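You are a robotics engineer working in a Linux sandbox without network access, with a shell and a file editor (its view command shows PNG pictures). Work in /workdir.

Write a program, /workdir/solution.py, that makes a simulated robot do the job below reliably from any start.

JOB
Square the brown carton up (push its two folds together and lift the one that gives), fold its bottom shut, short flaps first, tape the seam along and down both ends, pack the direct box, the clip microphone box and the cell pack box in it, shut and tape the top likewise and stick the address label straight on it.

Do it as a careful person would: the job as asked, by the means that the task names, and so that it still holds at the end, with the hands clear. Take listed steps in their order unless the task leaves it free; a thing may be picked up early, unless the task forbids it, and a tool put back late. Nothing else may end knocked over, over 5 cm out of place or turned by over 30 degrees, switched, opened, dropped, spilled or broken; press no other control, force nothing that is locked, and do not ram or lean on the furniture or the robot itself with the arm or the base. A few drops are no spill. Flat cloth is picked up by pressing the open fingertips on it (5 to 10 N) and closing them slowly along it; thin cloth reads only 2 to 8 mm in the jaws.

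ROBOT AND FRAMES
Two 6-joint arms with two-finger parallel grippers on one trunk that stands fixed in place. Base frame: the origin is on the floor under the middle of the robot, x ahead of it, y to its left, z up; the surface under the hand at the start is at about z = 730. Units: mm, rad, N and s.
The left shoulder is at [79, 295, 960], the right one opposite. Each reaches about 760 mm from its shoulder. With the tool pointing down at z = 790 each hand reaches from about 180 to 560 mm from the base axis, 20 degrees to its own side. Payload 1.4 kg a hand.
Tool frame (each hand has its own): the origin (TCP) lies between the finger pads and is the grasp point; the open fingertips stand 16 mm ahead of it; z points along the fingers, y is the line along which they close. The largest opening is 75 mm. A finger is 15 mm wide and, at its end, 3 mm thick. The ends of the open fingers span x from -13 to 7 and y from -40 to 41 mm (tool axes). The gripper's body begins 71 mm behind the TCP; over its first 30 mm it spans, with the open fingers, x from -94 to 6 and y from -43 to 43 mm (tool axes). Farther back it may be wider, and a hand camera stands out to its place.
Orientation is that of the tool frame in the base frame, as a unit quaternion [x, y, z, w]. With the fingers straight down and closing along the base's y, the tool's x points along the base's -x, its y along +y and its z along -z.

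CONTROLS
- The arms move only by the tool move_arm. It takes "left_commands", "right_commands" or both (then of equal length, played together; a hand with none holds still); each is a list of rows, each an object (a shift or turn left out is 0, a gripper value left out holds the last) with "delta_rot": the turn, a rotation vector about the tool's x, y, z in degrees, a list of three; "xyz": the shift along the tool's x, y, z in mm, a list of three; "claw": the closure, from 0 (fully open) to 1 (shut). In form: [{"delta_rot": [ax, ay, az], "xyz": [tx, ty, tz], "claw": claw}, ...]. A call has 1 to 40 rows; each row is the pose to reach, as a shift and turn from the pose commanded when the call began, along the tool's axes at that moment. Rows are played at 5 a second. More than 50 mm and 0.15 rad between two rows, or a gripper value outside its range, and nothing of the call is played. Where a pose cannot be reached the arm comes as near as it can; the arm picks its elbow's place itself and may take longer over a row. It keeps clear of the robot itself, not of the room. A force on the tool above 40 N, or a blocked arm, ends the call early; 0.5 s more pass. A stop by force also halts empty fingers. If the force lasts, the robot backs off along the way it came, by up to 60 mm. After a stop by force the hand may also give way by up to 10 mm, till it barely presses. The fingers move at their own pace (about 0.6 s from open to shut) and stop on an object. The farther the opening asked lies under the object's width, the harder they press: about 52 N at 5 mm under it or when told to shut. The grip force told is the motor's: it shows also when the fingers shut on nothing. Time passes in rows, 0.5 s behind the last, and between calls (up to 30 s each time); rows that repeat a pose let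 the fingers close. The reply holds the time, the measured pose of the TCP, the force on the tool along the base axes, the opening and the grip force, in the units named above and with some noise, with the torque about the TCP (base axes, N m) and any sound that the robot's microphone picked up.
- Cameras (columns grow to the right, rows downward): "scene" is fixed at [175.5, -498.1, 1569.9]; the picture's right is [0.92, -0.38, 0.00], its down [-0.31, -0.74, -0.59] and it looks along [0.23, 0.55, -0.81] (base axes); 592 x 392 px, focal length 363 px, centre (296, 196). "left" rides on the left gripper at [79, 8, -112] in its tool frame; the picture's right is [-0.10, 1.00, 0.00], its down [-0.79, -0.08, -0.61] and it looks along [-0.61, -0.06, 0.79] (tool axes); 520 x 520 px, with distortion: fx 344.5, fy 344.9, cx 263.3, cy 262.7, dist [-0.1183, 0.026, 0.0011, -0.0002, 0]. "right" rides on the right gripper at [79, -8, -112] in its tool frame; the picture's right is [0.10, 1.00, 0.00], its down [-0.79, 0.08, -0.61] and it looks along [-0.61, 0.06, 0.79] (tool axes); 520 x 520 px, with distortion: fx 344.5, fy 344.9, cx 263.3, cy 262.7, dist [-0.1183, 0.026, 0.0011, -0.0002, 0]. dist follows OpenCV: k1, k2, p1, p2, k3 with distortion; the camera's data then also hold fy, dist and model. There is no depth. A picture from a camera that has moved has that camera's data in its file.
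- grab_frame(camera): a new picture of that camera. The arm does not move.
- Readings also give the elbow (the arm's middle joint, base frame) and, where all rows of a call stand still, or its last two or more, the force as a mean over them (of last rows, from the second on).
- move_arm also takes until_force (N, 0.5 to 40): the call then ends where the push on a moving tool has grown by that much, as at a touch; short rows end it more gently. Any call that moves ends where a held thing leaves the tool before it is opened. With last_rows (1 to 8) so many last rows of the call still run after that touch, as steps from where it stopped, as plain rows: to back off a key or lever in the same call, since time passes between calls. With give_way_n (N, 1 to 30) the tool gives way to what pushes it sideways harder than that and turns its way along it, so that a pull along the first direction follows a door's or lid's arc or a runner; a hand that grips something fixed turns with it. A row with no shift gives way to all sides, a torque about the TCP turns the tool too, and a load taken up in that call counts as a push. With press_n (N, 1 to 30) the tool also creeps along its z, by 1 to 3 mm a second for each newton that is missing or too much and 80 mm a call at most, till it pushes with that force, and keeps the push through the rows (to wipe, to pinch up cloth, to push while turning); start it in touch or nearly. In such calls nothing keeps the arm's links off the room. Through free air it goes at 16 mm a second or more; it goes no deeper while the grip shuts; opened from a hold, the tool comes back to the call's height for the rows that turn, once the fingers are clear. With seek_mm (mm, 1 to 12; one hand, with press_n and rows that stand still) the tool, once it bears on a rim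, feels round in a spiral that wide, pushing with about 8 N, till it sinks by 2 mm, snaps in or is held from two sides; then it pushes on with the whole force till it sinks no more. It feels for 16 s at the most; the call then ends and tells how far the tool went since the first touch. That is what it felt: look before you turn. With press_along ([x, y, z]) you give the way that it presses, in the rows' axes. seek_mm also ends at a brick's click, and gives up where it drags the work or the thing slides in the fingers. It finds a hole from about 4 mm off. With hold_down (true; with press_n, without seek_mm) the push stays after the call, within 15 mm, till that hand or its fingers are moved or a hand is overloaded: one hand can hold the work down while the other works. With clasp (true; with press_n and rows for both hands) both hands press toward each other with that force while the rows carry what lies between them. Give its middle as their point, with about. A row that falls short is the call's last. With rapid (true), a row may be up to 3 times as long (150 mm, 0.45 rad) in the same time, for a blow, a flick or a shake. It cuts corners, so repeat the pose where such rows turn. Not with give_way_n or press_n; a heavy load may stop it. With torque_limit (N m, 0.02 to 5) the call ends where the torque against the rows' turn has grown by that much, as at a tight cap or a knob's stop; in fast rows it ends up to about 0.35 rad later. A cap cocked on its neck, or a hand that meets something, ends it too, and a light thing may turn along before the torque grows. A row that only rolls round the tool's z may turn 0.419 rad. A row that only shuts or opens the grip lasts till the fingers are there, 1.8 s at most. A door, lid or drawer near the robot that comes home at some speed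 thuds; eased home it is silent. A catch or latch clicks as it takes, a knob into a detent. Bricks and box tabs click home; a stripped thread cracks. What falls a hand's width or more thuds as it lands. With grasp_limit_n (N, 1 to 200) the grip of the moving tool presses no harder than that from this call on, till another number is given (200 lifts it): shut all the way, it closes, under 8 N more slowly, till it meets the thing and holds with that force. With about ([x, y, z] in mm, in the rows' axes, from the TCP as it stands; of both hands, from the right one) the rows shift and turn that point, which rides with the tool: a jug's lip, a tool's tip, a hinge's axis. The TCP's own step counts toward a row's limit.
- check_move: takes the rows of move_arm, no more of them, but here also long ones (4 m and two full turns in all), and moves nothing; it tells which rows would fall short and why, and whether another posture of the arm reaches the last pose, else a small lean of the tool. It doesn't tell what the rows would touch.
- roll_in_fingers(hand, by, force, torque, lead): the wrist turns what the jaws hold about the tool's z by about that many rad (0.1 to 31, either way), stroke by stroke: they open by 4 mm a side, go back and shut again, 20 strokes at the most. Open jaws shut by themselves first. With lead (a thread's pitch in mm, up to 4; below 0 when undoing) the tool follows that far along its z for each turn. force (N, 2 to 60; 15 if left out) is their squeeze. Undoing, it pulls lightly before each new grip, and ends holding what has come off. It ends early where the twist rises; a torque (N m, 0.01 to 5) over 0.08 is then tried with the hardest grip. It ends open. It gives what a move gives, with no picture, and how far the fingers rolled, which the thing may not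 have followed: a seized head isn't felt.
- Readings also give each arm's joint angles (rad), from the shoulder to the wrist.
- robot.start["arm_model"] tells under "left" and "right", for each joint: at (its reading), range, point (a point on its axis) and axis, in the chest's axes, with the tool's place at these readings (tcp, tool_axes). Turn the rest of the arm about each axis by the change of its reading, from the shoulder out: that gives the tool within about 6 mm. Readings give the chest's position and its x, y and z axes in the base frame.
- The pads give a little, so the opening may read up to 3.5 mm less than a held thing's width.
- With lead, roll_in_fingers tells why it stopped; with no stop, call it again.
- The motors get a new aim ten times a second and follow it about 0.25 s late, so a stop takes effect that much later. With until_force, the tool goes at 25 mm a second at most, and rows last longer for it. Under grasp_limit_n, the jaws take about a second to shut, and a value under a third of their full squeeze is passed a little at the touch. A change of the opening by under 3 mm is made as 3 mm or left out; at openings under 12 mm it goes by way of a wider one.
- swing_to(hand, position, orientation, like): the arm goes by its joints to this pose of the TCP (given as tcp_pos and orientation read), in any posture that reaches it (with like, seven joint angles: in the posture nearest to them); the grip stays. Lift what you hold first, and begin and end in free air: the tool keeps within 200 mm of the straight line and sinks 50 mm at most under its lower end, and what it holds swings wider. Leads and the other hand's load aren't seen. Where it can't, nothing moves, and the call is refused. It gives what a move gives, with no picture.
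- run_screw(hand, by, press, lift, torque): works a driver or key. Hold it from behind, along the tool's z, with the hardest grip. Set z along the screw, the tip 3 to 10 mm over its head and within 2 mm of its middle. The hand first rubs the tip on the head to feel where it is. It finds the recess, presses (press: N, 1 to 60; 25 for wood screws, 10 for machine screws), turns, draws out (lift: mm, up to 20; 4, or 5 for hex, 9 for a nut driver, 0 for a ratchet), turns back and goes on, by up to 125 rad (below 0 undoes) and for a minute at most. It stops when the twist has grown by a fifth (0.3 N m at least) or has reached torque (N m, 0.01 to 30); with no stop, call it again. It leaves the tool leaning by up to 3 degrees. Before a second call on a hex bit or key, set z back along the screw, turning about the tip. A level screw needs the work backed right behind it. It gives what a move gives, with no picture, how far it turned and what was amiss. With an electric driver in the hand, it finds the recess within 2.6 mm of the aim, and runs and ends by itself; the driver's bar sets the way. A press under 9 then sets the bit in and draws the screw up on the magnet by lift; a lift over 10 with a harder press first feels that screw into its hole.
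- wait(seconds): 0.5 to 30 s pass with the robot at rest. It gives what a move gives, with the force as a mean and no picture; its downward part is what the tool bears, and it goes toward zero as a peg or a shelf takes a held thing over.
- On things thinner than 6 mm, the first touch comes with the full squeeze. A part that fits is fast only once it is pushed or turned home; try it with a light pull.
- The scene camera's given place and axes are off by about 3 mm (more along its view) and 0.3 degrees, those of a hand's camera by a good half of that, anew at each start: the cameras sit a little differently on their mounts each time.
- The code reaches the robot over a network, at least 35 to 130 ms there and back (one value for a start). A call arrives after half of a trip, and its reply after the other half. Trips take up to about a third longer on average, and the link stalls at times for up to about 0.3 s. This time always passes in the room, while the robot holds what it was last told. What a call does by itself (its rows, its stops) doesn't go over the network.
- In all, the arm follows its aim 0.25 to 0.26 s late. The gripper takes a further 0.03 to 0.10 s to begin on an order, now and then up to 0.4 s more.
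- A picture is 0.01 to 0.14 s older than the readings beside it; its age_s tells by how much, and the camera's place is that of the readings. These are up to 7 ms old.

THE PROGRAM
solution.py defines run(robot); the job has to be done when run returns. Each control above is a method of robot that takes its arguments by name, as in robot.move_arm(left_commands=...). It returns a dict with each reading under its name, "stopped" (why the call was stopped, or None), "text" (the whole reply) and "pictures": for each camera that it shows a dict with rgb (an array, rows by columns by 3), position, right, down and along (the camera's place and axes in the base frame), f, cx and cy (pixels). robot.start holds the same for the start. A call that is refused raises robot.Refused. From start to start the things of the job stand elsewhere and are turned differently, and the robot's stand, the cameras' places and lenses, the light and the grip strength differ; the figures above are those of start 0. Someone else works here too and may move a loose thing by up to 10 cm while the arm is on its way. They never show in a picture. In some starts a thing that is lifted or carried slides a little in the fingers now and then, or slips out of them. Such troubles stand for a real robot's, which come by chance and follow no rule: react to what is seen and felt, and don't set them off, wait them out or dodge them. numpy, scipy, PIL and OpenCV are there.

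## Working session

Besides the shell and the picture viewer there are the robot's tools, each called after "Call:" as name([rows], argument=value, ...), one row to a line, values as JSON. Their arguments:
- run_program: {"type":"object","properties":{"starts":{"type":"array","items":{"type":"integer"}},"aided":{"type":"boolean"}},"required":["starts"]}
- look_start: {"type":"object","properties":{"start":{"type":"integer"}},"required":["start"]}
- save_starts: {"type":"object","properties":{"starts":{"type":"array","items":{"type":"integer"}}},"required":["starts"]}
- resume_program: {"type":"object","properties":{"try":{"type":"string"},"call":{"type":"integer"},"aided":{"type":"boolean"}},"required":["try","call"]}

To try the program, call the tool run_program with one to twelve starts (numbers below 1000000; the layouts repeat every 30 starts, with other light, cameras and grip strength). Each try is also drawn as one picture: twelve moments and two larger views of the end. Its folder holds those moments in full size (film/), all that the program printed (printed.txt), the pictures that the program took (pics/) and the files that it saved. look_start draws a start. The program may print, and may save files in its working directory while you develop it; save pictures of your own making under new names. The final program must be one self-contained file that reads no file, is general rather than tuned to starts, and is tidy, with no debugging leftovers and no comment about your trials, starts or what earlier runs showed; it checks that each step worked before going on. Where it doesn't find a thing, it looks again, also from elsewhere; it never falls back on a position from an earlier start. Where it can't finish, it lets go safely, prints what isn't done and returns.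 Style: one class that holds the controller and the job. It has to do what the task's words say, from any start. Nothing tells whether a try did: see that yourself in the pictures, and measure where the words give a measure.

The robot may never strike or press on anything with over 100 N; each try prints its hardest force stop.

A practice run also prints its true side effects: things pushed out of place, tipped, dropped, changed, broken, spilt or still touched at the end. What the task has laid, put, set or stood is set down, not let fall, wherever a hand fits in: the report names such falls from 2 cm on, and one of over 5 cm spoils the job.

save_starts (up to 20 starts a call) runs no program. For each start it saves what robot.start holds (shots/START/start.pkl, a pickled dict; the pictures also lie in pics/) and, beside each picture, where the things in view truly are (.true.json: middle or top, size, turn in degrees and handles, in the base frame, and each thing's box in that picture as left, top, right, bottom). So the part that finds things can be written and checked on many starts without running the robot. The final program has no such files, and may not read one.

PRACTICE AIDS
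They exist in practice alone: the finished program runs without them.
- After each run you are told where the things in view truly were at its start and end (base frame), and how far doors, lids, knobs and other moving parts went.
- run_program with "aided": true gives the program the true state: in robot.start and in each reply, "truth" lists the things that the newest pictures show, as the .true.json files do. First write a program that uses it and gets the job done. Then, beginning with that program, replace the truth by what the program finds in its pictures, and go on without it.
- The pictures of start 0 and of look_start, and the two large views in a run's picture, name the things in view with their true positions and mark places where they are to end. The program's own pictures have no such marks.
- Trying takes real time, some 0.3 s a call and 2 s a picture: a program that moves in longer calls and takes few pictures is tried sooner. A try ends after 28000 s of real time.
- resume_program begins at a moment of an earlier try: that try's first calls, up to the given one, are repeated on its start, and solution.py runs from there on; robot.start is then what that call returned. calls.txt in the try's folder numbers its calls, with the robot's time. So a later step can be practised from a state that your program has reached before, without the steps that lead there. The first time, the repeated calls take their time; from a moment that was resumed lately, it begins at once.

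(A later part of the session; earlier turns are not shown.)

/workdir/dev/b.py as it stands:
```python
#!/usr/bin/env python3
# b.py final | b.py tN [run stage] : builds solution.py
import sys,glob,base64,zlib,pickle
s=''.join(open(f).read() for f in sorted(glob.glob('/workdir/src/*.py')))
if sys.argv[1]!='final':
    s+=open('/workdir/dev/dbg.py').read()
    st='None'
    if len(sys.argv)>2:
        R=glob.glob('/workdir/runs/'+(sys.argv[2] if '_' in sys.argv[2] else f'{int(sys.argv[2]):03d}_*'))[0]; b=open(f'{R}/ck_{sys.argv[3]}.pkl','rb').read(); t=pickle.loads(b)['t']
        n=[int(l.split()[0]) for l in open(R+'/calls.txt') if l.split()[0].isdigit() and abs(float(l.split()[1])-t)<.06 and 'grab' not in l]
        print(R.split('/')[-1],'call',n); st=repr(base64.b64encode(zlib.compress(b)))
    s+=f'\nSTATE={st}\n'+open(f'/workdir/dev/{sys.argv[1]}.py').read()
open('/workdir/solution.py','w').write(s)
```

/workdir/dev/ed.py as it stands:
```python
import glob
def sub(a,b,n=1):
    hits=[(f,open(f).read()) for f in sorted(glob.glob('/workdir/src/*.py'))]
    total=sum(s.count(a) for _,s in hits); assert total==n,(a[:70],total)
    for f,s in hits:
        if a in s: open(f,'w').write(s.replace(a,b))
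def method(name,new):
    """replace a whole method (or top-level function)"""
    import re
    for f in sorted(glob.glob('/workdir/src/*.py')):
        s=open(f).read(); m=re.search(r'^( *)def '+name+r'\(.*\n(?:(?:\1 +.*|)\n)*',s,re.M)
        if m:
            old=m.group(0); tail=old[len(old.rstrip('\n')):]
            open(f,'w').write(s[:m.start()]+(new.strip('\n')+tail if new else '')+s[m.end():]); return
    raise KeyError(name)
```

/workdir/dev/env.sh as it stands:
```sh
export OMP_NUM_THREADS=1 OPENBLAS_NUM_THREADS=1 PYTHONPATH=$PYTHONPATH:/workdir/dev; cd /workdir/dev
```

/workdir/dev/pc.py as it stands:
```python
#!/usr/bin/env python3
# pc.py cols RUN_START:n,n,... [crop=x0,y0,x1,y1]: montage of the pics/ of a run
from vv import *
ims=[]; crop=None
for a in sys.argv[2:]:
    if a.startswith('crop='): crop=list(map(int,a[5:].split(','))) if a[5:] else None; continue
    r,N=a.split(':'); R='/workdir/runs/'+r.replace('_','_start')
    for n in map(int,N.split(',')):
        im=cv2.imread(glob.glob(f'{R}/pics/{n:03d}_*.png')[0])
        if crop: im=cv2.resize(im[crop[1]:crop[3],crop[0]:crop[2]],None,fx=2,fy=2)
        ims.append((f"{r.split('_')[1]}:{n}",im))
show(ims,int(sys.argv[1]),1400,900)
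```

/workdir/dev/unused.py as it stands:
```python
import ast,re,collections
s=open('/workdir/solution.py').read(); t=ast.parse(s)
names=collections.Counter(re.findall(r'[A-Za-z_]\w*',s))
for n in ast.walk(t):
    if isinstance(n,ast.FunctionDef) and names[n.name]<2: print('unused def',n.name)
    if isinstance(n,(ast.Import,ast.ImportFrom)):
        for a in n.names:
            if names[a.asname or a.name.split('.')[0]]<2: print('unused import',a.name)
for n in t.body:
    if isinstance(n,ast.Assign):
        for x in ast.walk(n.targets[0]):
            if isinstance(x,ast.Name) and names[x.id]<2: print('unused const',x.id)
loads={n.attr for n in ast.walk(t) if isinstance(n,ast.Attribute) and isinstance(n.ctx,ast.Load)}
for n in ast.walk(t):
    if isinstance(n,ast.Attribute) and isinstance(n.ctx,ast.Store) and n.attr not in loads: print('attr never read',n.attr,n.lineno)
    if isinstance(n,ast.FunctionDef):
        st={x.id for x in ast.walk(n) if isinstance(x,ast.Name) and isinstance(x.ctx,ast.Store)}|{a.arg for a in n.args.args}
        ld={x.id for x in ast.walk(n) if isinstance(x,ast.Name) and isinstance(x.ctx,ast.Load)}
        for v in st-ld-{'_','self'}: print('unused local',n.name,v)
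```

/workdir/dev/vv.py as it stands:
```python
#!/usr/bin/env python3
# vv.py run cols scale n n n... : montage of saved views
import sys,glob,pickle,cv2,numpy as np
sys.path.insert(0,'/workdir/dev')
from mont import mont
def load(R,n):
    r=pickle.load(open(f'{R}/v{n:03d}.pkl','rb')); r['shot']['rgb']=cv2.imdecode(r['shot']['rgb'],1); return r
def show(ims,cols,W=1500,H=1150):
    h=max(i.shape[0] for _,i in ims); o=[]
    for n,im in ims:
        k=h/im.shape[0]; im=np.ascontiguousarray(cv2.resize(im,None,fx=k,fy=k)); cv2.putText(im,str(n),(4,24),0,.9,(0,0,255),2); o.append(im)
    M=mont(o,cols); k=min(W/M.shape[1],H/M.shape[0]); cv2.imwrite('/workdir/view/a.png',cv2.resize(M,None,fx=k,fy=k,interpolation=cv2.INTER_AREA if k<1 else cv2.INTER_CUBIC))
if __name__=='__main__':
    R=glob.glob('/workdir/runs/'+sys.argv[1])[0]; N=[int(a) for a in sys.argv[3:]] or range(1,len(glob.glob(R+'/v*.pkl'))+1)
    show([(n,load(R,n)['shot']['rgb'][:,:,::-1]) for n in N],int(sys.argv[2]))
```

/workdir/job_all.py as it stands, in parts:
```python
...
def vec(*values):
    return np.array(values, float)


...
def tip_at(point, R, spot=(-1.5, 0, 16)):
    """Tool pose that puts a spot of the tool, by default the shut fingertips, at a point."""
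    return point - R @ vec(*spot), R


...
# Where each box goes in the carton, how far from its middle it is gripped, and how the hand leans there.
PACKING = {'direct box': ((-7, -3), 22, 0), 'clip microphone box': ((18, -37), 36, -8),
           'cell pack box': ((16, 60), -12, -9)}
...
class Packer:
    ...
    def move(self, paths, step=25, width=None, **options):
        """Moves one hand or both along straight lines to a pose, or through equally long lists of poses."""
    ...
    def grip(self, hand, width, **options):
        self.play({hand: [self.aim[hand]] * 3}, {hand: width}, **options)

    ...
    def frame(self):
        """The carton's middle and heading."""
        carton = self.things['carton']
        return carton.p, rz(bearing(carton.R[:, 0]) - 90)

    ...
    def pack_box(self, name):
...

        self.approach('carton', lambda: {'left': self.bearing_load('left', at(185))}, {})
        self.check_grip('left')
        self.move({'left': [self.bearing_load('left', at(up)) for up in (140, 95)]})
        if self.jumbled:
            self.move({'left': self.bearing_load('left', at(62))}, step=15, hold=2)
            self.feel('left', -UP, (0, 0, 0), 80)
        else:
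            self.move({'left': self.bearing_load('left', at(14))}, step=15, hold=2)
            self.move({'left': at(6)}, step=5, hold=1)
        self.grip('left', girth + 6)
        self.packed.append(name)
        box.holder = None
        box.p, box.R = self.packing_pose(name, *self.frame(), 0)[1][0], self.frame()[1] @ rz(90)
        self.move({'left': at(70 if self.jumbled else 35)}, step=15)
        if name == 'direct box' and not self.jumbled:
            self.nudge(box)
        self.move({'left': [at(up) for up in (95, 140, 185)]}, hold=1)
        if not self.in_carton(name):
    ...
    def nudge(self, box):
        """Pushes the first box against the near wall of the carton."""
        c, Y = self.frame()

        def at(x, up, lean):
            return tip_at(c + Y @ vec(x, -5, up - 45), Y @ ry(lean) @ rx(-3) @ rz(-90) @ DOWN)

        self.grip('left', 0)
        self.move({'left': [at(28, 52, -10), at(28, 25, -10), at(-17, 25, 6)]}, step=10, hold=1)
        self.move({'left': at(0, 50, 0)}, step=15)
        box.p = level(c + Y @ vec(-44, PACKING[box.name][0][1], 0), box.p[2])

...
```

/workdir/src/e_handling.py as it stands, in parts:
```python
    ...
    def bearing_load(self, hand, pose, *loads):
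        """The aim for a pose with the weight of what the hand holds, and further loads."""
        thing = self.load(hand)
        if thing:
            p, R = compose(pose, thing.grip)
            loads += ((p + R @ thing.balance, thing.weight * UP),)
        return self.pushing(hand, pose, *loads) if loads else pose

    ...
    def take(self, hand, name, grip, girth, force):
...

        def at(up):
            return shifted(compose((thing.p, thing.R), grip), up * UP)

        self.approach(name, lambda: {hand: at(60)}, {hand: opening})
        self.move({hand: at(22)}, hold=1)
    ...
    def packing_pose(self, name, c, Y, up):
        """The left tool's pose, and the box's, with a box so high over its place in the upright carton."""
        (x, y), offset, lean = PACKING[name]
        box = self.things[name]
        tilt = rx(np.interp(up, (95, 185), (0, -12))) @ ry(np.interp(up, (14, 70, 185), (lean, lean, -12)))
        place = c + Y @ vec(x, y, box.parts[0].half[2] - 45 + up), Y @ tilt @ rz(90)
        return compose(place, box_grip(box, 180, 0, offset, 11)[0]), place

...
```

View /workdir/view/a.png

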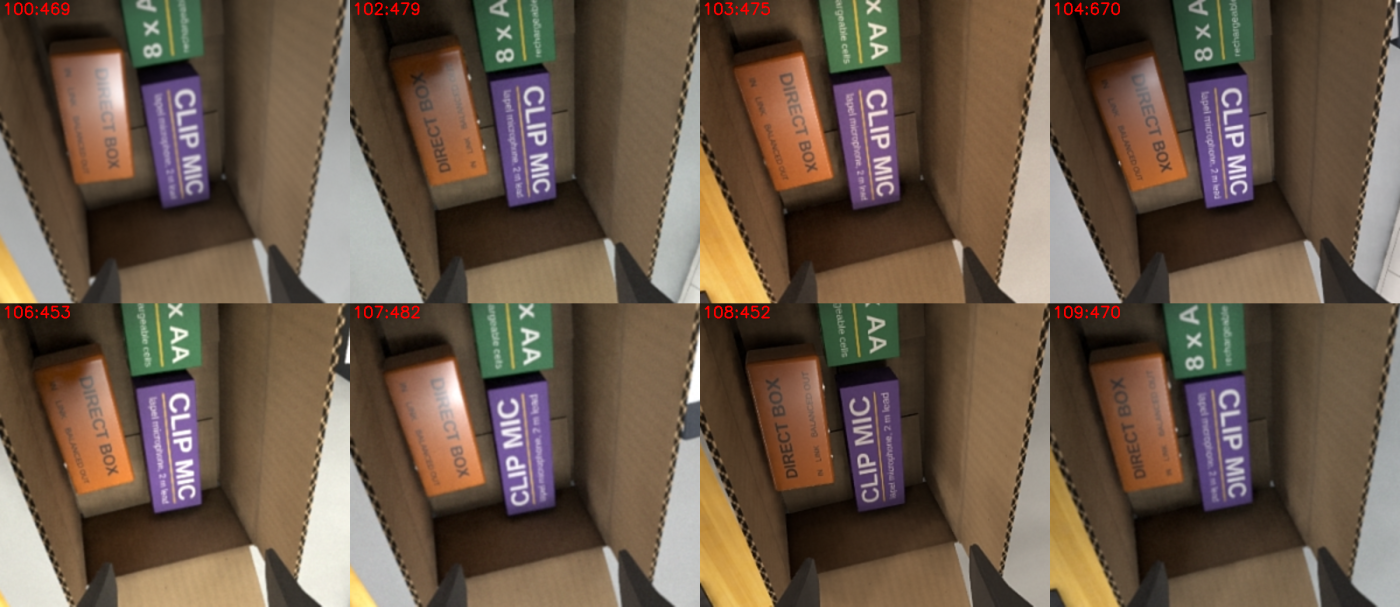

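```bash
. /workdir/dev/env.sh; cat > /tmp/e1.py <<'EOF'
from ed import *
sub("'direct box': ((-7, -3), 22, 0)","'direct box': ((-7, -11), 22, 0)")
sub("return tip_at(c + Y @ vec(x, -5, up - 45)","return tip_at(c + Y @ vec(x, -6, up - 45)")
sub("at(28, 25, -10), at(-17, 25, 6)]","at(28, 25, -10), at(-19, 25, 6)]")
sub("""        def at(up):
            pose, place = self.packing_pose(name, *self.frame(), up)
            return place[0] - pose[1] @ box.grip[0], pose[1]
""","""        def at(up, ahead=0):
            pose, place = self.packing_pose(name, *self.frame(), up)
            return place[0] - pose[1] @ box.grip[0] + ahead * self.frame()[1][:, 0], pose[1]
""")
sub("""            self.move({'left': self.bearing_load('left', at(14))}, step=15, hold=2)
            self.move({'left': at(6)}, step=5, hold=1)
""","""            # A finger that has come down on the neighbouring box is moved off it.
            for ahead in (0, 6, 11):
                self.move({'left': self.bearing_load('left', at(14, ahead))}, step=15, hold=2)
                self.move({'left': at(6, ahead)}, step=5, hold=1)
                if self.pose('left')[0][2] < at(13)[0][2]:
                    break
""")
EOF
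python3 /tmp/e1.py; python3 b.py final; python3 unused.py; awk 'length>120 {print FILENAME":"FNR": "length}' ../src/*.py; time python3 dry2.py 'S_start5[0-4]' 2>&1 | tail | cut -c1-200; python3 b.py final
```

```text
unused def run
unused def __init__
51 24s t(422,-119,-3) p(428,45,0) s(449,-151,-3) fold_long_flaps:ls-10
52 27s t(440,-110,3) p(455,45,0) s(476,-160,0) drag:ls-13 tip_by_flap:rs-6 fold_long_flaps:ls-22
The label is 0 degrees off the line of the seam.
The label is 0 degrees off the line of the seam.
53 36s t(422,-119,-3) p(392,36,0) s(386,-115,9) fold_long_flaps:ls-11
54 21s t(422,-128,-3) p(410,36,0) s(440,-160,-6) drag:ls-22 fold_long_flaps:ls-16 lay_tape:rcplat-1
real	1m0.528s
user	1m44.398s
sys	0m3.917s
```

Call:
run_program(starts=[110,111,112,113,114,115,116,117,118,119])

```text
start 110: the program ran to its end; ended at 1220 s after 657 calls; force stops 0; side effects: none; picture: runs/097_start110/film.png
truly, at the start (base frame, mm): brown carton middle [491.0, -112.0, 732.0], turned -89.0 degrees; direct box middle [400.0, 166.0, 748.0], turned 100.0 degrees; brown carton inside top [447.0, -112.0, 803.0], turned -89.0 degrees; clip microphone box middle [364.0, 53.0, 746.0], turned -9.0 degrees; cell pack box middle [493.0, 96.0, 745.0], turned -14.0 degrees; address label middle [608.0, 120.0, 805.0], turned -73.0 degrees; brown carton front bottom flap middle [405.0, -113.0, 732.0], turned to 0.0 degrees (shut 90.0, open 0.0); brown carton left bottom flap middle [409.0, -82.0, 738.0], turned to 0.0 degrees (shut 90.0, open 0.0); brown carton back bottom flap middle [407.0, -253.0, 741.0], turned to 0.0 degrees (shut 90.0, open 0.0); brown carton left wall middle [491.0, -82.0, 738.0], turned to 2.0 degrees (shut 90.0, open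 0.0); brown carton back wall middle [493.0, -252.0, 741.0], turned to 178.0 degrees (shut 90.0, open 0.0); brown carton left top flap middle [573.0, -81.0, 738.0], turned to 0.0 degrees (shut 90.0, open 0.0); brown carton front top flap middle [578.0, -111.0, 732.0], turned to 0.0 degrees (shut 90.0, open 0.0); brown carton back top flap middle [579.0, -251.0, 741.0], turned to 0.0 degrees (shut 90.0, open 0.0); blue tape gun middle [484.0, -485.0, 759.0], turned 34.0 degrees; label feeder middle [645.0, 131.0, 767.0], turned -73.0 degrees
truly, at the end (base frame, mm): brown carton middle [501.0, -131.0, 782.0], turned -93.0 degrees; address label middle [388.0, -132.0, 835.0], turned 177.0 degrees
truly, parts that move: brown carton front bottom flap turns from 90 (shut) to 0 (open) degrees: 0 at the start, 0 to 90.3 on the way, 90 at the end; brown carton left bottom flap turns from 90 (shut) to 0 (open) degrees: 0 at the start, 0 to 149.5 on the way, 89.8 at the end; brown carton back bottom flap turns from 90 (shut) to 0 (open) degrees: 0 at the start, -1.4 to 90.4 on the way, 90 at the end; brown carton left wall turns from 90 (shut) to 0 (open) degrees: 2 at the start, 2 to 135 on the way, 88.2 at the end; brown carton back wall turns from 90 (shut) to 0 (open) degrees: 178 at the start, 45 to 178 on the way, 91.8 at the end; brown carton left top flap turns from 90 (shut) to 0 (open) degrees: 0 at the start, -70.7 to 147.6 on the way, 90 at the end; brown carton front top flap turns from 90 (shut) to 0 (open) degrees: 0 at the start, -1.4 to 90.3 on the way, 90.2 at the end; brown carton back top flap turns from 90 (shut) to 0 (open) degrees: 0 at the start, -0.1 to 90.3 on the way, 90.3 at the end
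Trying to make room: the fingers have missed the direct box.
Trying to make room: a move was stopped: stopped in row 5 (left hand): the held thing left the tool; the commanded pose is now the measured one.
The label is 0 degrees off the line of the seam.
The carton is packed, shut, taped and labelled.

start 111: the program ran to its end; ended at 1743 s after 1019 calls; force stops 0; side effects: none; picture: runs/097_start111/film.png
truly, at the start (base frame, mm): brown carton middle [502.0, -213.0, 732.0], turned -65.0 degrees; direct box middle [486.0, 46.0, 748.0], turned 158.0 degrees; brown carton inside top [462.0, -232.0, 803.0], turned -65.0 degrees; clip microphone box middle [503.0, 144.0, 746.0], turned 165.0 degrees; cell pack box middle [702.0, 64.0, 745.0], turned 6.0 degrees; address label middle [666.0, -70.0, 805.0], turned -93.0 degrees; brown carton left bottom flap middle [415.0, -220.0, 738.0], turned to 0.0 degrees (shut 90.0, open 0.0); brown carton front bottom flap middle [424.0, -249.0, 732.0], turned to 0.0 degrees (shut 90.0, open 0.0); brown carton left wall middle [489.0, -186.0, 738.0], turned to 2.0 degrees (shut 90.0, open 0.0); brown carton left top flap middle [564.0, -151.0, 738.0], turned to 0.0 degrees (shut 90.0, open 0.0); brown carton back bottom flap middle [482.0, -376.0, 741.0], turned to 0.0 degrees (shut 90.0, open 0.0); brown carton front top flap middle [580.0, -177.0, 732.0], turned to 0.0 degrees (shut 90.0, open 0.0); brown carton back wall middle [561.0, -340.0, 741.0], turned to 178.0 degrees (shut 90.0, open 0.0)
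truly, at the end (base frame, mm): brown carton middle [500.0, -123.0, 782.0], turned -93.0 degrees; address label middle [666.0, -70.0, 805.0], turned -93.0 degrees
truly, parts that move: brown carton left bottom flap turns from 90 (shut) to 0 (open) degrees: 0 at the start, 0 to 149.7 on the way, 89.7 at the end; brown carton front bottom flap turns from 90 (shut) to 0 (open) degrees: 0 at the start, 0 to 90.3 on the way, 90 at the end; brown carton left wall turns from 90 (shut) to 0 (open) degrees: 2 at the start, 2 to 135 on the way, 88.3 at the end; brown carton left top flap turns from 90 (shut) to 0 (open) degrees: 0 at the start, -73.4 to 147.7 on the way, 89.8 at the end; brown carton back bottom flap turns from 90 (shut) to 0 (open) degrees: 0 at the start, -1.4 to 90.4 on the way, 90 at the end; brown carton front top flap turns from 90 (shut) to 0 (open) degrees: 0 at the start, -1.5 to 90.4 on the way, 90.1 at the end; brown carton back wall turns from 90 (shut) to 0 (open) degrees: 178 at the start, 45 to 178 on the way, 91.7 at the end; brown carton back top flap turns from 90 (shut) to 0 (open) degrees: 0 at the start, 0 to 90.3 on the way, 90.1 at the end
Trying to make room: the cell pack box does not follow the fingertips.
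Trying to make room: the cell pack box does not follow the fingertips.
Trying to make room: the cell pack box does not follow the fingertips.
Trying to stick the label on: the label has stayed on the feeder.
Trying to stick the label on: the label has stayed on the feeder.
Trying to stick the label on: the label has stayed on the feeder.
Trying to stick the label on: the label has stayed on the feeder.
Trying to stick the label on: the label has stayed on the feeder.
Trying to stick the label on: the label has stayed on the feeder.
Trying to stick the label on: the label has stayed on the feeder.
Trying to stick the label on: the label has stayed on the feeder.
Trying to stick the label on: the label has stayed on the feeder.
Trying to stick the label on: the label has stayed on the feeder.
Not done: stick the label on.

start 112: the program ran to its end; ended at 1714 s after 984 calls; force stops 0; side effects: none; picture: runs/097_start112/film.png
truly, at the start (base frame, mm): brown carton middle [560.0, -241.0, 732.0], turned -106.0 degrees; direct box middle [651.0, 64.0, 748.0], turned 40.0 degrees; brown carton inside top [517.0, -229.0, 803.0], turned -106.0 degrees; clip microphone box middle [478.0, 1.0, 746.0], turned 48.0 degrees; cell pack box middle [713.0, -89.0, 745.0], turned -90.0 degrees; address label middle [770.0, 62.0, 805.0], turned -115.0 degrees; brown carton front bottom flap middle [477.0, -217.0, 732.0], turned to 0.0 degrees (shut 90.0, open 0.0); brown carton left bottom flap middle [489.0, -189.0, 738.0], turned to 0.0 degrees (shut 90.0, open 0.0); brown carton back bottom flap middle [439.0, -352.0, 741.0], turned to 0.0 degrees (shut 90.0, open 0.0); brown carton left wall middle [568.0, -212.0, 738.0], turned to 2.0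 degrees (shut 90.0, open 0.0); brown carton back wall middle [522.0, -375.0, 741.0], turned to 178.0 degrees (shut 90.0, open 0.0); brown carton left top flap middle [647.0, -234.0, 738.0], turned to 0.0 degrees (shut 90.0, open 0.0); brown carton front top flap middle [643.0, -264.0, 732.0], turned to 0.0 degrees (shut 90.0, open 0.0); brown carton back top flap middle [605.0, -399.0, 741.0], turned to 0.0 degrees (shut 90.0, open 0.0)
truly, at the end (base frame, mm): brown carton middle [527.0, -106.0, 782.0], turned -88.0 degrees; address label middle [417.0, -119.0, 835.0], turned -178.0 degrees
truly, parts that move: brown carton front bottom flap turns from 90 (shut) to 0 (open) degrees: 0 at the start, 0 to 90 on the way, 90 at the end; brown carton left bottom flap turns from 90 (shut) to 0 (open) degrees: 0 at the start, 0 to 149.3 on the way, 89.7 at the end; brown carton back bottom flap turns from 90 (shut) to 0 (open) degrees: 0 at the start, -2 to 90.4 on the way, 90 at the end; brown carton left wall turns from 90 (shut) to 0 (open) degrees: 2 at the start, 2 to 135 on the way, 88 at the end; brown carton back wall turns from 90 (shut) to 0 (open) degrees: 178 at the start, 45 to 178 on the way, 92 at the end; brown carton left top flap turns from 90 (shut) to 0 (open) degrees: 0 at the start, -73.7 to 147.9 on the way, 90 at the end; brown carton front top flap turns from 90 (shut) to 0 (open) degrees: 0 at the start, -3.4 to 90.4 on the way, 90.3 at the end; brown carton back top flap turns from 90 (shut) to 0 (open) degrees: 0 at the start, -1 to 90.3 on the way, 90.3 at the end
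Trying to make room: the gun has slid in the fingers.
Trying to make room: the gun has slid in the fingers.
Trying to make room: the gun has slid in the fingers.
Trying to make room: a move was stopped: stopped in row 8 (left hand): the held thing left the tool; the commanded pose is now the measured one.
Trying to shut and tape the bottom: the tape is not laid to its end and cut.
Trying to pack the boxes: a move was stopped: stopped in row 7 (left hand): the held thing left the tool; the commanded pose is now the measured one.
The label is 0 degrees off the line of the seam.
The carton is packed, shut, taped and labelled.

start 113: the program ran to its end; ended at 907 s after 463 calls; force stops 0; side effects: none; picture: runs/097_start113/film.png
truly, at the start (base frame, mm): brown carton middle [311.0, -230.0, 732.0], turned -61.0 degrees; direct box middle [405.0, 66.0, 748.0], turned -151.0 degrees; brown carton inside top [272.0, -251.0, 803.0], turned -61.0 degrees; clip microphone box middle [378.0, -36.0, 746.0], turned -171.0 degrees; cell pack box middle [556.0, -94.0, 745.0], turned 5.0 degrees; address label middle [539.0, 66.0, 805.0], turned -123.0 degrees; brown carton left wall middle [297.0, -203.0, 738.0], turned to 2.0 degrees (shut 90.0, open 0.0); brown carton left bottom flap middle [225.0, -243.0, 738.0], turned to 0.0 degrees (shut 90.0, open 0.0); brown carton front bottom flap middle [236.0, -271.0, 732.0], turned to 0.0 degrees (shut 90.0, open 0.0); brown carton back wall middle [379.0, -352.0, 741.0], turned to 178.0 degrees (shut 90.0, open 0.0); brown carton back bottom flap middle [303.0, -394.0, 741.0], turned to 0.0 degrees (shut 90.0, open 0.0); brown carton left top flap middle [369.0, -164.0, 738.0], turned to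 0.0 degrees (shut 90.0, open 0.0); brown carton front top flap middle [387.0, -188.0, 732.0], turned to 0.0 degrees (shut 90.0, open 0.0); brown carton back top flap middle [454.0, -311.0, 741.0], turned to 0.0 degrees (shut 90.0, open 0.0); blue tape gun middle [429.0, -614.0, 759.0], turned 21.0 degrees
truly, at the end (base frame, mm): brown carton middle [476.0, -1.0, 782.0], turned -106.0 degrees; direct box middle [254.0, 233.0, 748.0], turned -90.0 degrees; brown carton inside top [407.0, 18.0, 738.0], turned -106.0 degrees; clip microphone box middle [526.0, 236.0, 746.0], turned -180.0 degrees; cell pack box middle [348.0, 264.0, 745.0], turned 0.0 degrees; address label middle [562.0, 116.0, 805.0], turned -148.0 degrees
truly, parts that move: brown carton left wall turns from 90 (shut) to 0 (open) degrees: 2 at the start, 2 to 135 on the way, 87.5 at the end; brown carton left bottom flap turns from 90 (shut) to 0 (open) degrees: 0 at the start, 0 to 148.3 on the way, 89.9 at the end; brown carton front bottom flap turns from 90 (shut) to 0 (open) degrees: 0 at the start, 0 to 90.3 on the way, 90.3 at the end; brown carton back wall turns from 90 (shut) to 0 (open) degrees: 178 at the start, 45 to 178 on the way, 92.5 at the end; brown carton back bottom flap turns from 90 (shut) to 0 (open) degrees: 0 at the start, -1.4 to 90.3 on the way, 90.2 at the end; brown carton left top flap turns from 90 (shut) to 0 (open) degrees: 0 at the start, 0 to 1.9 on the way, 1.3 at the end; brown carton front top flap turns from 90 (shut) to 0 (open) degrees: 0 at the start, -1.4 to 0.8 on the way, 0.7 at the end; brown carton back top flap turns from 90 (shut) to 0 (open) degrees: 0 at the start, 0 to 2.8 on the way, 1.5 at the end
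Trying to pack the boxes: the right hand has not come to its aim.
Trying to pack the boxes: the right hand has not come to its aim.
Trying to pack the boxes: the right hand has not come to its aim.
Trying to pack the boxes: the right hand has not come to its aim.
Trying to pack the boxes: the right hand has not come to its aim.
Trying to pack the boxes: the right hand has not come to its aim.
Trying to pack the boxes: the right hand has not come to its aim.
Trying to pack the boxes: the right hand has not come to its aim.
Trying to pack the boxes: the right hand has not come to its aim.
Trying to pack the boxes: the right hand has not come to its aim.
Not done: pack the boxes; shut and tape the top; stick the label on.

start 114: the program ran to its end; ended at 1344 s after 734 calls; force stops 0; side effects: none; picture: runs/097_start114/film.png
truly, at the start (base frame, mm): direct box middle [474.0, 73.0, 748.0], turned -100.0 degrees; brown carton inside top [444.0, -314.0, 803.0], turned -106.0 degrees; clip microphone box middle [369.0, -133.0, 746.0], turned -138.0 degrees; cell pack box middle [483.0, -44.0, 745.0], turned -140.0 degrees; address label middle [683.0, -33.0, 805.0], turned -101.0 degrees; brown carton back bottom flap middle [364.0, -437.0, 741.0], turned to 0.0 degrees (shut 90.0, open 0.0); brown carton front bottom flap middle [404.0, -302.0, 732.0], turned to 0.0 degrees (shut 90.0, open 0.0); brown carton left bottom flap middle [416.0, -275.0, 738.0], turned to 0.0 degrees (shut 90.0, open 0.0); brown carton back wall middle [447.0, -461.0, 741.0], turned to 178.0 degrees (shut 90.0, open 0.0); brown carton left wall middle [495.0, -298.0, 738.0], turned to 2.0 degrees (shut 90.0, open 0.0); brown carton back top flap middle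 [530.0, -485.0, 741.0], turned to 0.0 degrees (shut 90.0, open 0.0); brown carton front top flap middle [570.0, -351.0, 732.0], turned to 0.0 degrees (shut 90.0, open 0.0); brown carton left top flap middle [574.0, -321.0, 738.0], turned to 0.0 degrees (shut 90.0, open 0.0); blue tape gun middle [564.0, -597.0, 759.0], turned 17.0 degrees
truly, at the end (base frame, mm): brown carton middle [497.0, -132.0, 782.0], turned -95.0 degrees; address label middle [389.0, -134.0, 835.0], turned 178.0 degrees
truly, parts that move: brown carton back bottom flap turns from 90 (shut) to 0 (open) degrees: 0 at the start, -1.4 to 90.4 on the way, 90.1 at the end; brown carton front bottom flap turns from 90 (shut) to 0 (open) degrees: 0 at the start, 0 to 90.3 on the way, 90 at the end; brown carton left bottom flap turns from 90 (shut) to 0 (open) degrees: 0 at the start, 0 to 149.4 on the way, 89.7 at the end; brown carton back wall turns from 90 (shut) to 0 (open) degrees: 178 at the start, 45 to 178 on the way, 92.8 at the end; brown carton left wall turns from 90 (shut) to 0 (open) degrees: 2 at the start, 2 to 135 on the way, 87.2 at the end; brown carton back top flap turns from 90 (shut) to 0 (open) degrees: 0 at the start, -0.4 to 90.3 on the way, 90.3 at the end; brown carton front top flap turns from 90 (shut) to 0 (open) degrees: 0 at the start, -1.4 to 90.3 on the way, 90.2 at the end; brown carton left top flap turns from 90 (shut) to 0 (open) degrees: 0 at the start, -98.2 to 144.9 on the way, 90 at the end
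Trying to pack the boxes: the left arm finds no free way.
The label is 1 degrees off the line of the seam.
The carton is packed, shut, taped and labelled.

start 115: the program ran to its end; ended at 1145 s after 600 calls; force stops 0; side effects: none; picture: runs/097_start115/film.png
truly, at the start (base frame, mm): brown carton middle [438.0, -186.0, 732.0], turned -90.0 degrees; direct box middle [419.0, 144.0, 748.0], turned -176.0 degrees; brown carton inside top [393.0, -186.0, 803.0], turned -90.0 degrees; clip microphone box middle [376.0, 4.0, 746.0], turned 80.0 degrees; cell pack box middle [495.0, 60.0, 745.0], turned -84.0 degrees; address label middle [621.0, 4.0, 805.0], turned -90.0 degrees; brown carton left bottom flap middle [356.0, -156.0, 738.0], turned to 0.0 degrees (shut 90.0, open 0.0); brown carton front bottom flap middle [352.0, -186.0, 732.0], turned to 0.0 degrees (shut 90.0, open 0.0); brown carton left wall middle [438.0, -156.0, 738.0], turned to 2.0 degrees (shut 90.0, open 0.0); brown carton back bottom flap middle [352.0, -326.0, 741.0], turned to 0.0 degrees (shut 90.0, open 0.0); brown carton back wall middle [438.0, -326.0, 741.0], turned to 178.0 degrees (shut 90.0, open 0.0); brown carton left top flap middle [520.0, -156.0, 738.0], turned to 0.0 degrees (shut 90.0, open 0.0); brown carton front top flap middle [524.0, -186.0, 732.0], turned to 0.0 degrees (shut 90.0, open 0.0); brown carton back top flap middle [524.0, -326.0, 741.0], turned to 0.0 degrees (shut 90.0, open 0.0); label feeder middle [659.0, 4.0, 767.0], turned -90.0 degrees; blue tape gun middle [462.0, -572.0, 759.0], turned 10.0 degrees
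truly, at the end (base frame, mm): brown carton middle [504.0, -114.0, 782.0], turned -90.0 degrees; address label middle [396.0, -123.0, 835.0], turned -177.0 degrees
truly, parts that move: brown carton left bottom flap turns from 90 (shut) to 0 (open) degrees: 0 at the start, 0 to 149.1 on the way, 89.7 at the end; brown carton front bottom flap turns from 90 (shut) to 0 (open) degrees: 0 at the start, 0 to 90.3 on the way, 90 at the end; brown carton left wall turns from 90 (shut) to 0 (open) degrees: 2 at the start, 2 to 135 on the way, 88.3 at the end; brown carton back bottom flap turns from 90 (shut) to 0 (open) degrees: 0 at the start, -1.4 to 90.3 on the way, 90 at the end; brown carton back wall turns from 90 (shut) to 0 (open) degrees: 178 at the start, 45 to 178 on the way, 91.7 at the end; brown carton left top flap turns from 90 (shut) to 0 (open) degrees: 0 at the start, -71.5 to 144.9 on the way, 89.7 at the end; brown carton front top flap turns from 90 (shut) to 0 (open) degrees: 0 at the start, -1.4 to 89.9 on the way, 89.9 at the end; brown carton back top flap turns from 90 (shut) to 0 (open) degrees: 0 at the start, 0 to 90.3 on the way, 89.9 at the end
The label is 2 degrees off the line of the seam.
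The carton is packed, shut, taped and labelled.

start 116: the program ran to its end; ended at 1164 s after 656 calls; force stops 0; side effects: none; picture: runs/097_start116/film.png
truly, at the start (base frame, mm): direct box middle [537.0, 230.0, 748.0], turned 113.0 degrees; brown carton inside top [499.0, -74.0, 803.0], turned -150.0 degrees; clip microphone box middle [434.0, 133.0, 746.0], turned 83.0 degrees; cell pack box middle [343.0, 98.0, 745.0], turned 126.0 degrees; address label middle [621.0, 104.0, 805.0], turned -90.0 degrees; brown carton back bottom flap middle [357.0, -108.0, 741.0], turned to 0.0 degrees (shut 90.0, open 0.0); brown carton right bottom flap middle [333.0, -126.0, 734.0], turned to -0.0 degrees (shut 90.0, open 0.0); brown carton back wall middle [400.0, -182.0, 741.0], turned to 178.0 degrees (shut 90.0, open 0.0); brown carton right wall middle [374.0, -198.0, 734.0], turned to 2.0 degrees (shut 90.0, open 0.0); brown carton front bottom flap middle [478.0, -38.0, 732.0], turned to 0.0 degrees (shut 90.0, open 0.0); brown carton left bottom flap middle [506.0, -26.0, 738.0], turned to 0.0 degrees (shut 90.0, open 0.0); brown carton back top flap middle [443.0, -257.0, 741.0], turned to 0.0 degrees (shut 90.0, open 0.0); brown carton left wall middle [547.0, -97.0, 738.0], turned to 2.0 degrees (shut 90.0, open 0.0); brown carton front top flap middle [564.0, -187.0, 732.0], turned to 0.0 degrees (shut 90.0, open 0.0); brown carton left top flap middle [588.0, -169.0, 738.0], turned to 0.0 degrees (shut 90.0, open 0.0); label feeder middle [659.0, 104.0, 767.0], turned -90.0 degrees
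truly, at the end (base frame, mm): brown carton middle [495.0, -130.0, 782.0], turned -95.0 degrees; address label middle [386.0, -126.0, 836.0], turned 176.0 degrees
truly, parts that move: brown carton back bottom flap turns from 90 (shut) to 0 (open) degrees: 0 at the start, -1.4 to 90.3 on the way, 90 at the end; brown carton right bottom flap turns from 90 (shut) to 0 (open) degrees: -0 at the start, -0 to 148 on the way, 89.7 at the end; brown carton back wall turns from 90 (shut) to 0 (open) degrees: 178 at the start, 45 to 178 on the way, 91.8 at the end; brown carton right wall turns from 90 (shut) to 0 (open) degrees: 2 at the start, 2 to 135 on the way, 88.2 at the end; brown carton front bottom flap turns from 90 (shut) to 0 (open) degrees: 0 at the start, 0 to 90.3 on the way, 90 at the end; brown carton left bottom flap turns from 90 (shut) to 0 (open) degrees: 0 at the start, 0 to 149.4 on the way, 89.7 at the end; brown carton back top flap turns from 90 (shut) to 0 (open) degrees: 0 at the start, -0.3 to 90.3 on the way, 89.5 at the end; brown carton left wall turns from 90 (shut) to 0 (open) degrees: 2 at the start, 2 to 135 on the way, 88.2 at the end
Trying to shut and tape the bottom: the gun has slid in the fingers.
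The label is 0 degrees off the line of the seam.
The carton is packed, shut, taped and labelled.

start 117: the program ran to its end; ended at 1116 s after 591 calls; force stops 0; side effects: none; picture: runs/097_start117/film.png
truly, at the start (base frame, mm): brown carton middle [447.0, -117.0, 732.0], turned -104.0 degrees; direct box middle [542.0, 82.0, 748.0], turned -2.0 degrees; brown carton inside top [404.0, -106.0, 803.0], turned -104.0 degrees; clip microphone box middle [369.0, 103.0, 746.0], turned -163.0 degrees; cell pack box middle [496.0, 206.0, 745.0], turned -123.0 degrees; address label middle [673.0, 110.0, 805.0], turned -94.0 degrees; brown carton left bottom flap middle [374.0, -68.0, 738.0], turned to 0.0 degrees (shut 90.0, open 0.0); brown carton front bottom flap middle [363.0, -96.0, 732.0], turned to 0.0 degrees (shut 90.0, open 0.0); brown carton back bottom flap middle [330.0, -232.0, 741.0], turned to 0.0 degrees (shut 90.0, open 0.0); brown carton left wall middle [454.0, -87.0, 738.0], turned to 2.0 degrees (shut 90.0, open 0.0); brown carton back wall middle [414.0, -252.0, 741.0], turned to 178.0 degrees (shut 90.0, open 0.0); brown carton right wall middle [407.0, -282.0, 734.0], turned to 2.0 degrees (shut 90.0, open 0.0); brown carton left top flap middle [535.0, -107.0, 738.0], turned to 0.0 degrees (shut 90.0, open 0.0); brown carton front top flap middle [531.0, -137.0, 732.0], turned to 0.0 degrees (shut 90.0, open 0.0); brown carton back top flap middle [498.0, -273.0, 741.0], turned to 0.0 degrees (shut 90.0, open 0.0)
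truly, at the end (base frame, mm): brown carton middle [507.0, -126.0, 782.0], turned -94.0 degrees; address label middle [398.0, -124.0, 835.0], turned 177.0 degrees
truly, parts that move: brown carton left bottom flap turns from 90 (shut) to 0 (open) degrees: 0 at the start, 0 to 149.3 on the way, 89.7 at the end; brown carton front bottom flap turns from 90 (shut) to 0 (open) degrees: 0 at the start, 0 to 90.3 on the way, 90 at the end; brown carton back bottom flap turns from 90 (shut) to 0 (open) degrees: 0 at the start, -1.4 to 90.4 on the way, 90 at the end; brown carton left wall turns from 90 (shut) to 0 (open) degrees: 2 at the start, 2 to 135 on the way, 88.3 at the end; brown carton back wall turns from 90 (shut) to 0 (open) degrees: 178 at the start, 45 to 178 on the way, 91.7 at the end; brown carton right wall turns from 90 (shut) to 0 (open) degrees: 2 at the start, 2 to 135 on the way, 88.3 at the end; brown carton left top flap turns from 90 (shut) to 0 (open) degrees: 0 at the start, -71 to 147.8 on the way, 89.9 at the end; brown carton front top flap turns from 90 (shut) to 0 (open) degrees: 0 at the start, -1.4 to 90.3 on the way, 90 at the end
The label is 0 degrees off the line of the seam.
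The carton is packed, shut, taped and labelled.

start 118: the program ran to its end; ended at 867 s after 404 calls; force stops 0; side effects: none; picture: runs/097_start118/film.png
truly, at the start (base frame, mm): brown carton middle [438.0, -36.0, 732.0], turned -90.0 degrees; direct box middle [417.0, 293.0, 748.0], turned 174.0 degrees; brown carton inside top [393.0, -36.0, 803.0], turned -90.0 degrees; clip microphone box middle [318.0, 138.0, 746.0], turned 94.0 degrees; cell pack box middle [456.0, 139.0, 745.0], turned 41.0 degrees; address label middle [621.0, 154.0, 805.0], turned -90.0 degrees; brown carton front bottom flap middle [352.0, -36.0, 732.0], turned to 0.0 degrees (shut 90.0, open 0.0); brown carton left bottom flap middle [356.0, -6.0, 738.0], turned to 0.0 degrees (shut 90.0, open 0.0); brown carton back bottom flap middle [352.0, -176.0, 741.0], turned to 0.0 degrees (shut 90.0, open 0.0); brown carton left wall middle [438.0, -6.0, 738.0], turned to 2.0 degrees (shut 90.0, open 0.0); brown carton back wall middle [438.0, -176.0, 741.0], turned to 178.0 degrees (shut 90.0, open 0.0); brown carton left top flap middle [520.0, -6.0, 738.0], turned to 0.0 degrees (shut 90.0, open 0.0); brown carton front top flap middle [524.0, -36.0, 732.0], turned to 0.0 degrees (shut 90.0, open 0.0); brown carton back top flap middle [524.0, -176.0, 741.0], turned to 0.0 degrees (shut 90.0, open 0.0); label feeder middle [659.0, 154.0, 767.0], turned -90.0 degrees; blue tape gun middle [462.0, -422.0, 759.0], turned 10.0 degrees
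truly, at the end (base frame, mm): brown carton middle [350.0, -140.0, 851.0], turned -91.0 degrees; direct box middle [417.0, 293.0, 748.0], turned 174.0 degrees; brown carton inside top [422.0, -140.0, 896.0], turned -91.0 degrees; clip microphone box middle [350.0, 440.0, 746.0], turned -180.0 degrees; cell pack box middle [529.0, 442.0, 745.0], turned 91.0 degrees; address label middle [622.0, 157.0, 805.0], turned -107.0 degrees
truly, parts that move: brown carton front bottom flap turns from 90 (shut) to 0 (open) degrees: 0 at the start, 0 to 90.3 on the way, 53.1 at the end; brown carton left bottom flap turns from 90 (shut) to 0 (open) degrees: 0 at the start, 0 to 149.8 on the way, 90.9 at the end; brown carton back bottom flap turns from 90 (shut) to 0 (open) degrees: 0 at the start, -1.5 to 90.4 on the way, 53.1 at the end; brown carton left wall turns from 90 (shut) to 0 (open) degrees: 2 at the start, 2 to 135 on the way, 87.2 at the end; brown carton back wall turns from 90 (shut) to 0 (open) degrees: 178 at the start, 45 to 178 on the way, 92.8 at the end; brown carton left top flap turns from 90 (shut) to 0 (open) degrees: 0 at the start, 0 to 0.4 on the way, 0.3 at the end; brown carton front top flap turns from 90 (shut) to 0 (open) degrees: 0 at the start, 0 to 1 on the way, 1 at the end; brown carton back top flap turns from 90 (shut) to 0 (open) degrees: 0 at the start, 0 to 0.5 on the way, 0.5 at the end
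Trying to make room: the fingers have missed the cell pack box.
Trying to shut and tape the bottom: a move was stopped: stopped in row 21 (right hand): the held thing left the tool; the commanded pose is now the measured one.
Trying to shut and tape the bottom: the gun is not to be seen.
Trying to shut and tape the bottom: the gun is not to be seen.
Trying to shut and tape the bottom: the gun is not to be seen.
Trying to shut and tape the bottom: the gun is not to be seen.
Trying to shut and tape the bottom: the gun is not to be seen.
Trying to shut and tape the bottom: the gun is not to be seen.
Trying to shut and tape the bottom: the gun is not to be seen.
Trying to shut and tape the bottom: the gun is not to be seen.
Trying to shut and tape the bottom: the gun is not to be seen.
Trying to put the tape gun back: the gun is not to be seen.
Trying to put the tape gun back: the gun is not to be seen.
Trying to put the tape gun back: the gun is not to be seen.
Trying to put the tape gun back: the gun is not to be seen.
Trying to put the tape gun back: the gun is not to be seen.
Trying to put the tape gun back: the gun is not to be seen.
Trying to put the tape gun back: the gun is not to be seen.
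Trying to put the tape gun back: the gun is not to be seen.
Trying to put the tape gun back: the gun is not to be seen.
Trying to put the tape gun back: the gun is not to be seen.
Not done: shut and tape the bottom; turn the carton upright; pack the boxes; shut and tape the top; stick the label on; put the tape gun back.

start 119: the program ran to its end; ended at 1203 s after 667 calls; force stops 0; side effects: none; picture: runs/097_start119/film.png
truly, at the start (base frame, mm): direct box middle [431.0, 33.0, 748.0], turned 121.0 degrees; brown carton inside top [486.0, -177.0, 803.0], turned -114.0 degrees; clip microphone box middle [359.0, 146.0, 746.0], turned 18.0 degrees; cell pack box middle [484.0, 197.0, 745.0], turned -159.0 degrees; address label middle [715.0, 49.0, 805.0], turned -62.0 degrees; brown carton back bottom flap middle [390.0, -288.0, 741.0], turned to 0.0 degrees (shut 90.0, open 0.0); brown carton front bottom flap middle [448.0, -160.0, 732.0], turned to 0.0 degrees (shut 90.0, open 0.0); brown carton left bottom flap middle [464.0, -134.0, 738.0], turned to 0.0 degrees (shut 90.0, open 0.0); brown carton back wall middle [469.0, -323.0, 741.0], turned to 178.0 degrees (shut 90.0, open 0.0); brown carton left wall middle [539.0, -168.0, 738.0], turned to 2.0 degrees (shut 90.0, open 0.0); brown carton back top flap middle [548.0, -359.0, 741.0], turned to 0.0 degrees (shut 90.0, open 0.0); brown carton front top flap middle [605.0, -231.0, 732.0], turned to 0.0 degrees (shut 90.0, open 0.0); brown carton left top flap middle [614.0, -202.0, 738.0], turned to 0.0 degrees (shut 90.0, open 0.0); blue tape gun middle [551.0, -516.0, 759.0], turned -10.0 degrees
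truly, at the end (base frame, mm): brown carton middle [501.0, -141.0, 782.0], turned -95.0 degrees; direct box middle [385.0, -145.0, 755.0], turned 88.0 degrees; address label middle [392.0, -140.0, 835.0], turned 175.0 degrees
truly, parts that move: brown carton back bottom flap turns from 90 (shut) to 0 (open) degrees: 0 at the start, -1.4 to 90.4 on the way, 90.1 at the end; brown carton front bottom flap turns from 90 (shut) to 0 (open) degrees: 0 at the start, 0 to 90.3 on the way, 90 at the end; brown carton left bottom flap turns from 90 (shut) to 0 (open) degrees: 0 at the start, 0 to 148.9 on the way, 89.7 at the end; brown carton back wall turns from 90 (shut) to 0 (open) degrees: 178 at the start, 45 to 178 on the way, 91.7 at the end; brown carton left wall turns from 90 (shut) to 0 (open) degrees: 2 at the start, 2 to 135 on the way, 88.3 at the end; brown carton back top flap turns from 90 (shut) to 0 (open) degrees: 0 at the start, 0 to 90.3 on the way, 90.3 at the end; brown carton front top flap turns from 90 (shut) to 0 (open) degrees: 0 at the start, -1.5 to 90.3 on the way, 90.3 at the end; brown carton left top flap turns from 90 (shut) to 0 (open) degrees: 0 at the start, -72.5 to 147.6 on the way, 90 at the end
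The label is 0 degrees off the line of the seam.
The carton is packed, shut, taped and labelled.
```

```bash
cd /workdir; for s in 111 113 118; do echo "== $s"; ls runs/097_start$s/pics | grep png | tail -n 75 | sed 's/.png//; s/_scene/s/; s/_left/l/; s/_right/r/' | tr '\n' ' '; echo; done
```

```text
== 111
820r 827s 828l 829r 832s 833l 834s 835l 844s 845l 846s 851s 852s 853s 856s 857l 858r 865s 866l 867r 870s 871l 872s 873l 882s 883l 884s 889s 890s 891s 894s 895l 896r 903s 904l 905r 908s 909l 910s 911l 920s 921l 922s 927s 928s 929s 932s 933l 934r 941s 942l 943r 946s 947l 948s 949l 958s 959l 960s 965s 966s 967s 969s 970l 971s 972l 981s 982l 983s 988s 989s 990s 993s 994l 995r 
== 113
329s 330s 333s 334l 335r 342s 343l 344r 347s 348l 349r 356s 357s 358s 359s 362s 363l 364r 371s 372s 373s 374s 377s 378l 379r 386s 387s 388s 389s 392s 393l 394r 401s 402s 403s 404s 407s 408l 409r 416s 417s 418s 419s 422s 423l 424r 431s 432s 433s 434s 437s 438l 439r 446s 447s 448s 449s 452s 453l 454r 461s 462s 463s 464s 467s 468l 469r 476s 477s 478s 479s 482s 483l 484r 493s 
== 118
240r 246r 254s 256l 259r 261s 264s 266l 269r 271s 274s 276l 279r 281s 284s 286r 288s 291s 293l 296r 298s 301s 303l 306r 308s 311s 313r 315s 318s 320r 322s 325s 327l 330r 332s 337s 339l 342r 344s 346r 348s 351s 353r 355s 358s 360l 363r 365s 368s 370l 373r 375s 378s 380l 383r 385s 389s 391l 394r 396s 399s 401r 403s 406s 408l 411r 413s 416s 418l 421r 423s 426s 428l 431r 433s 
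```

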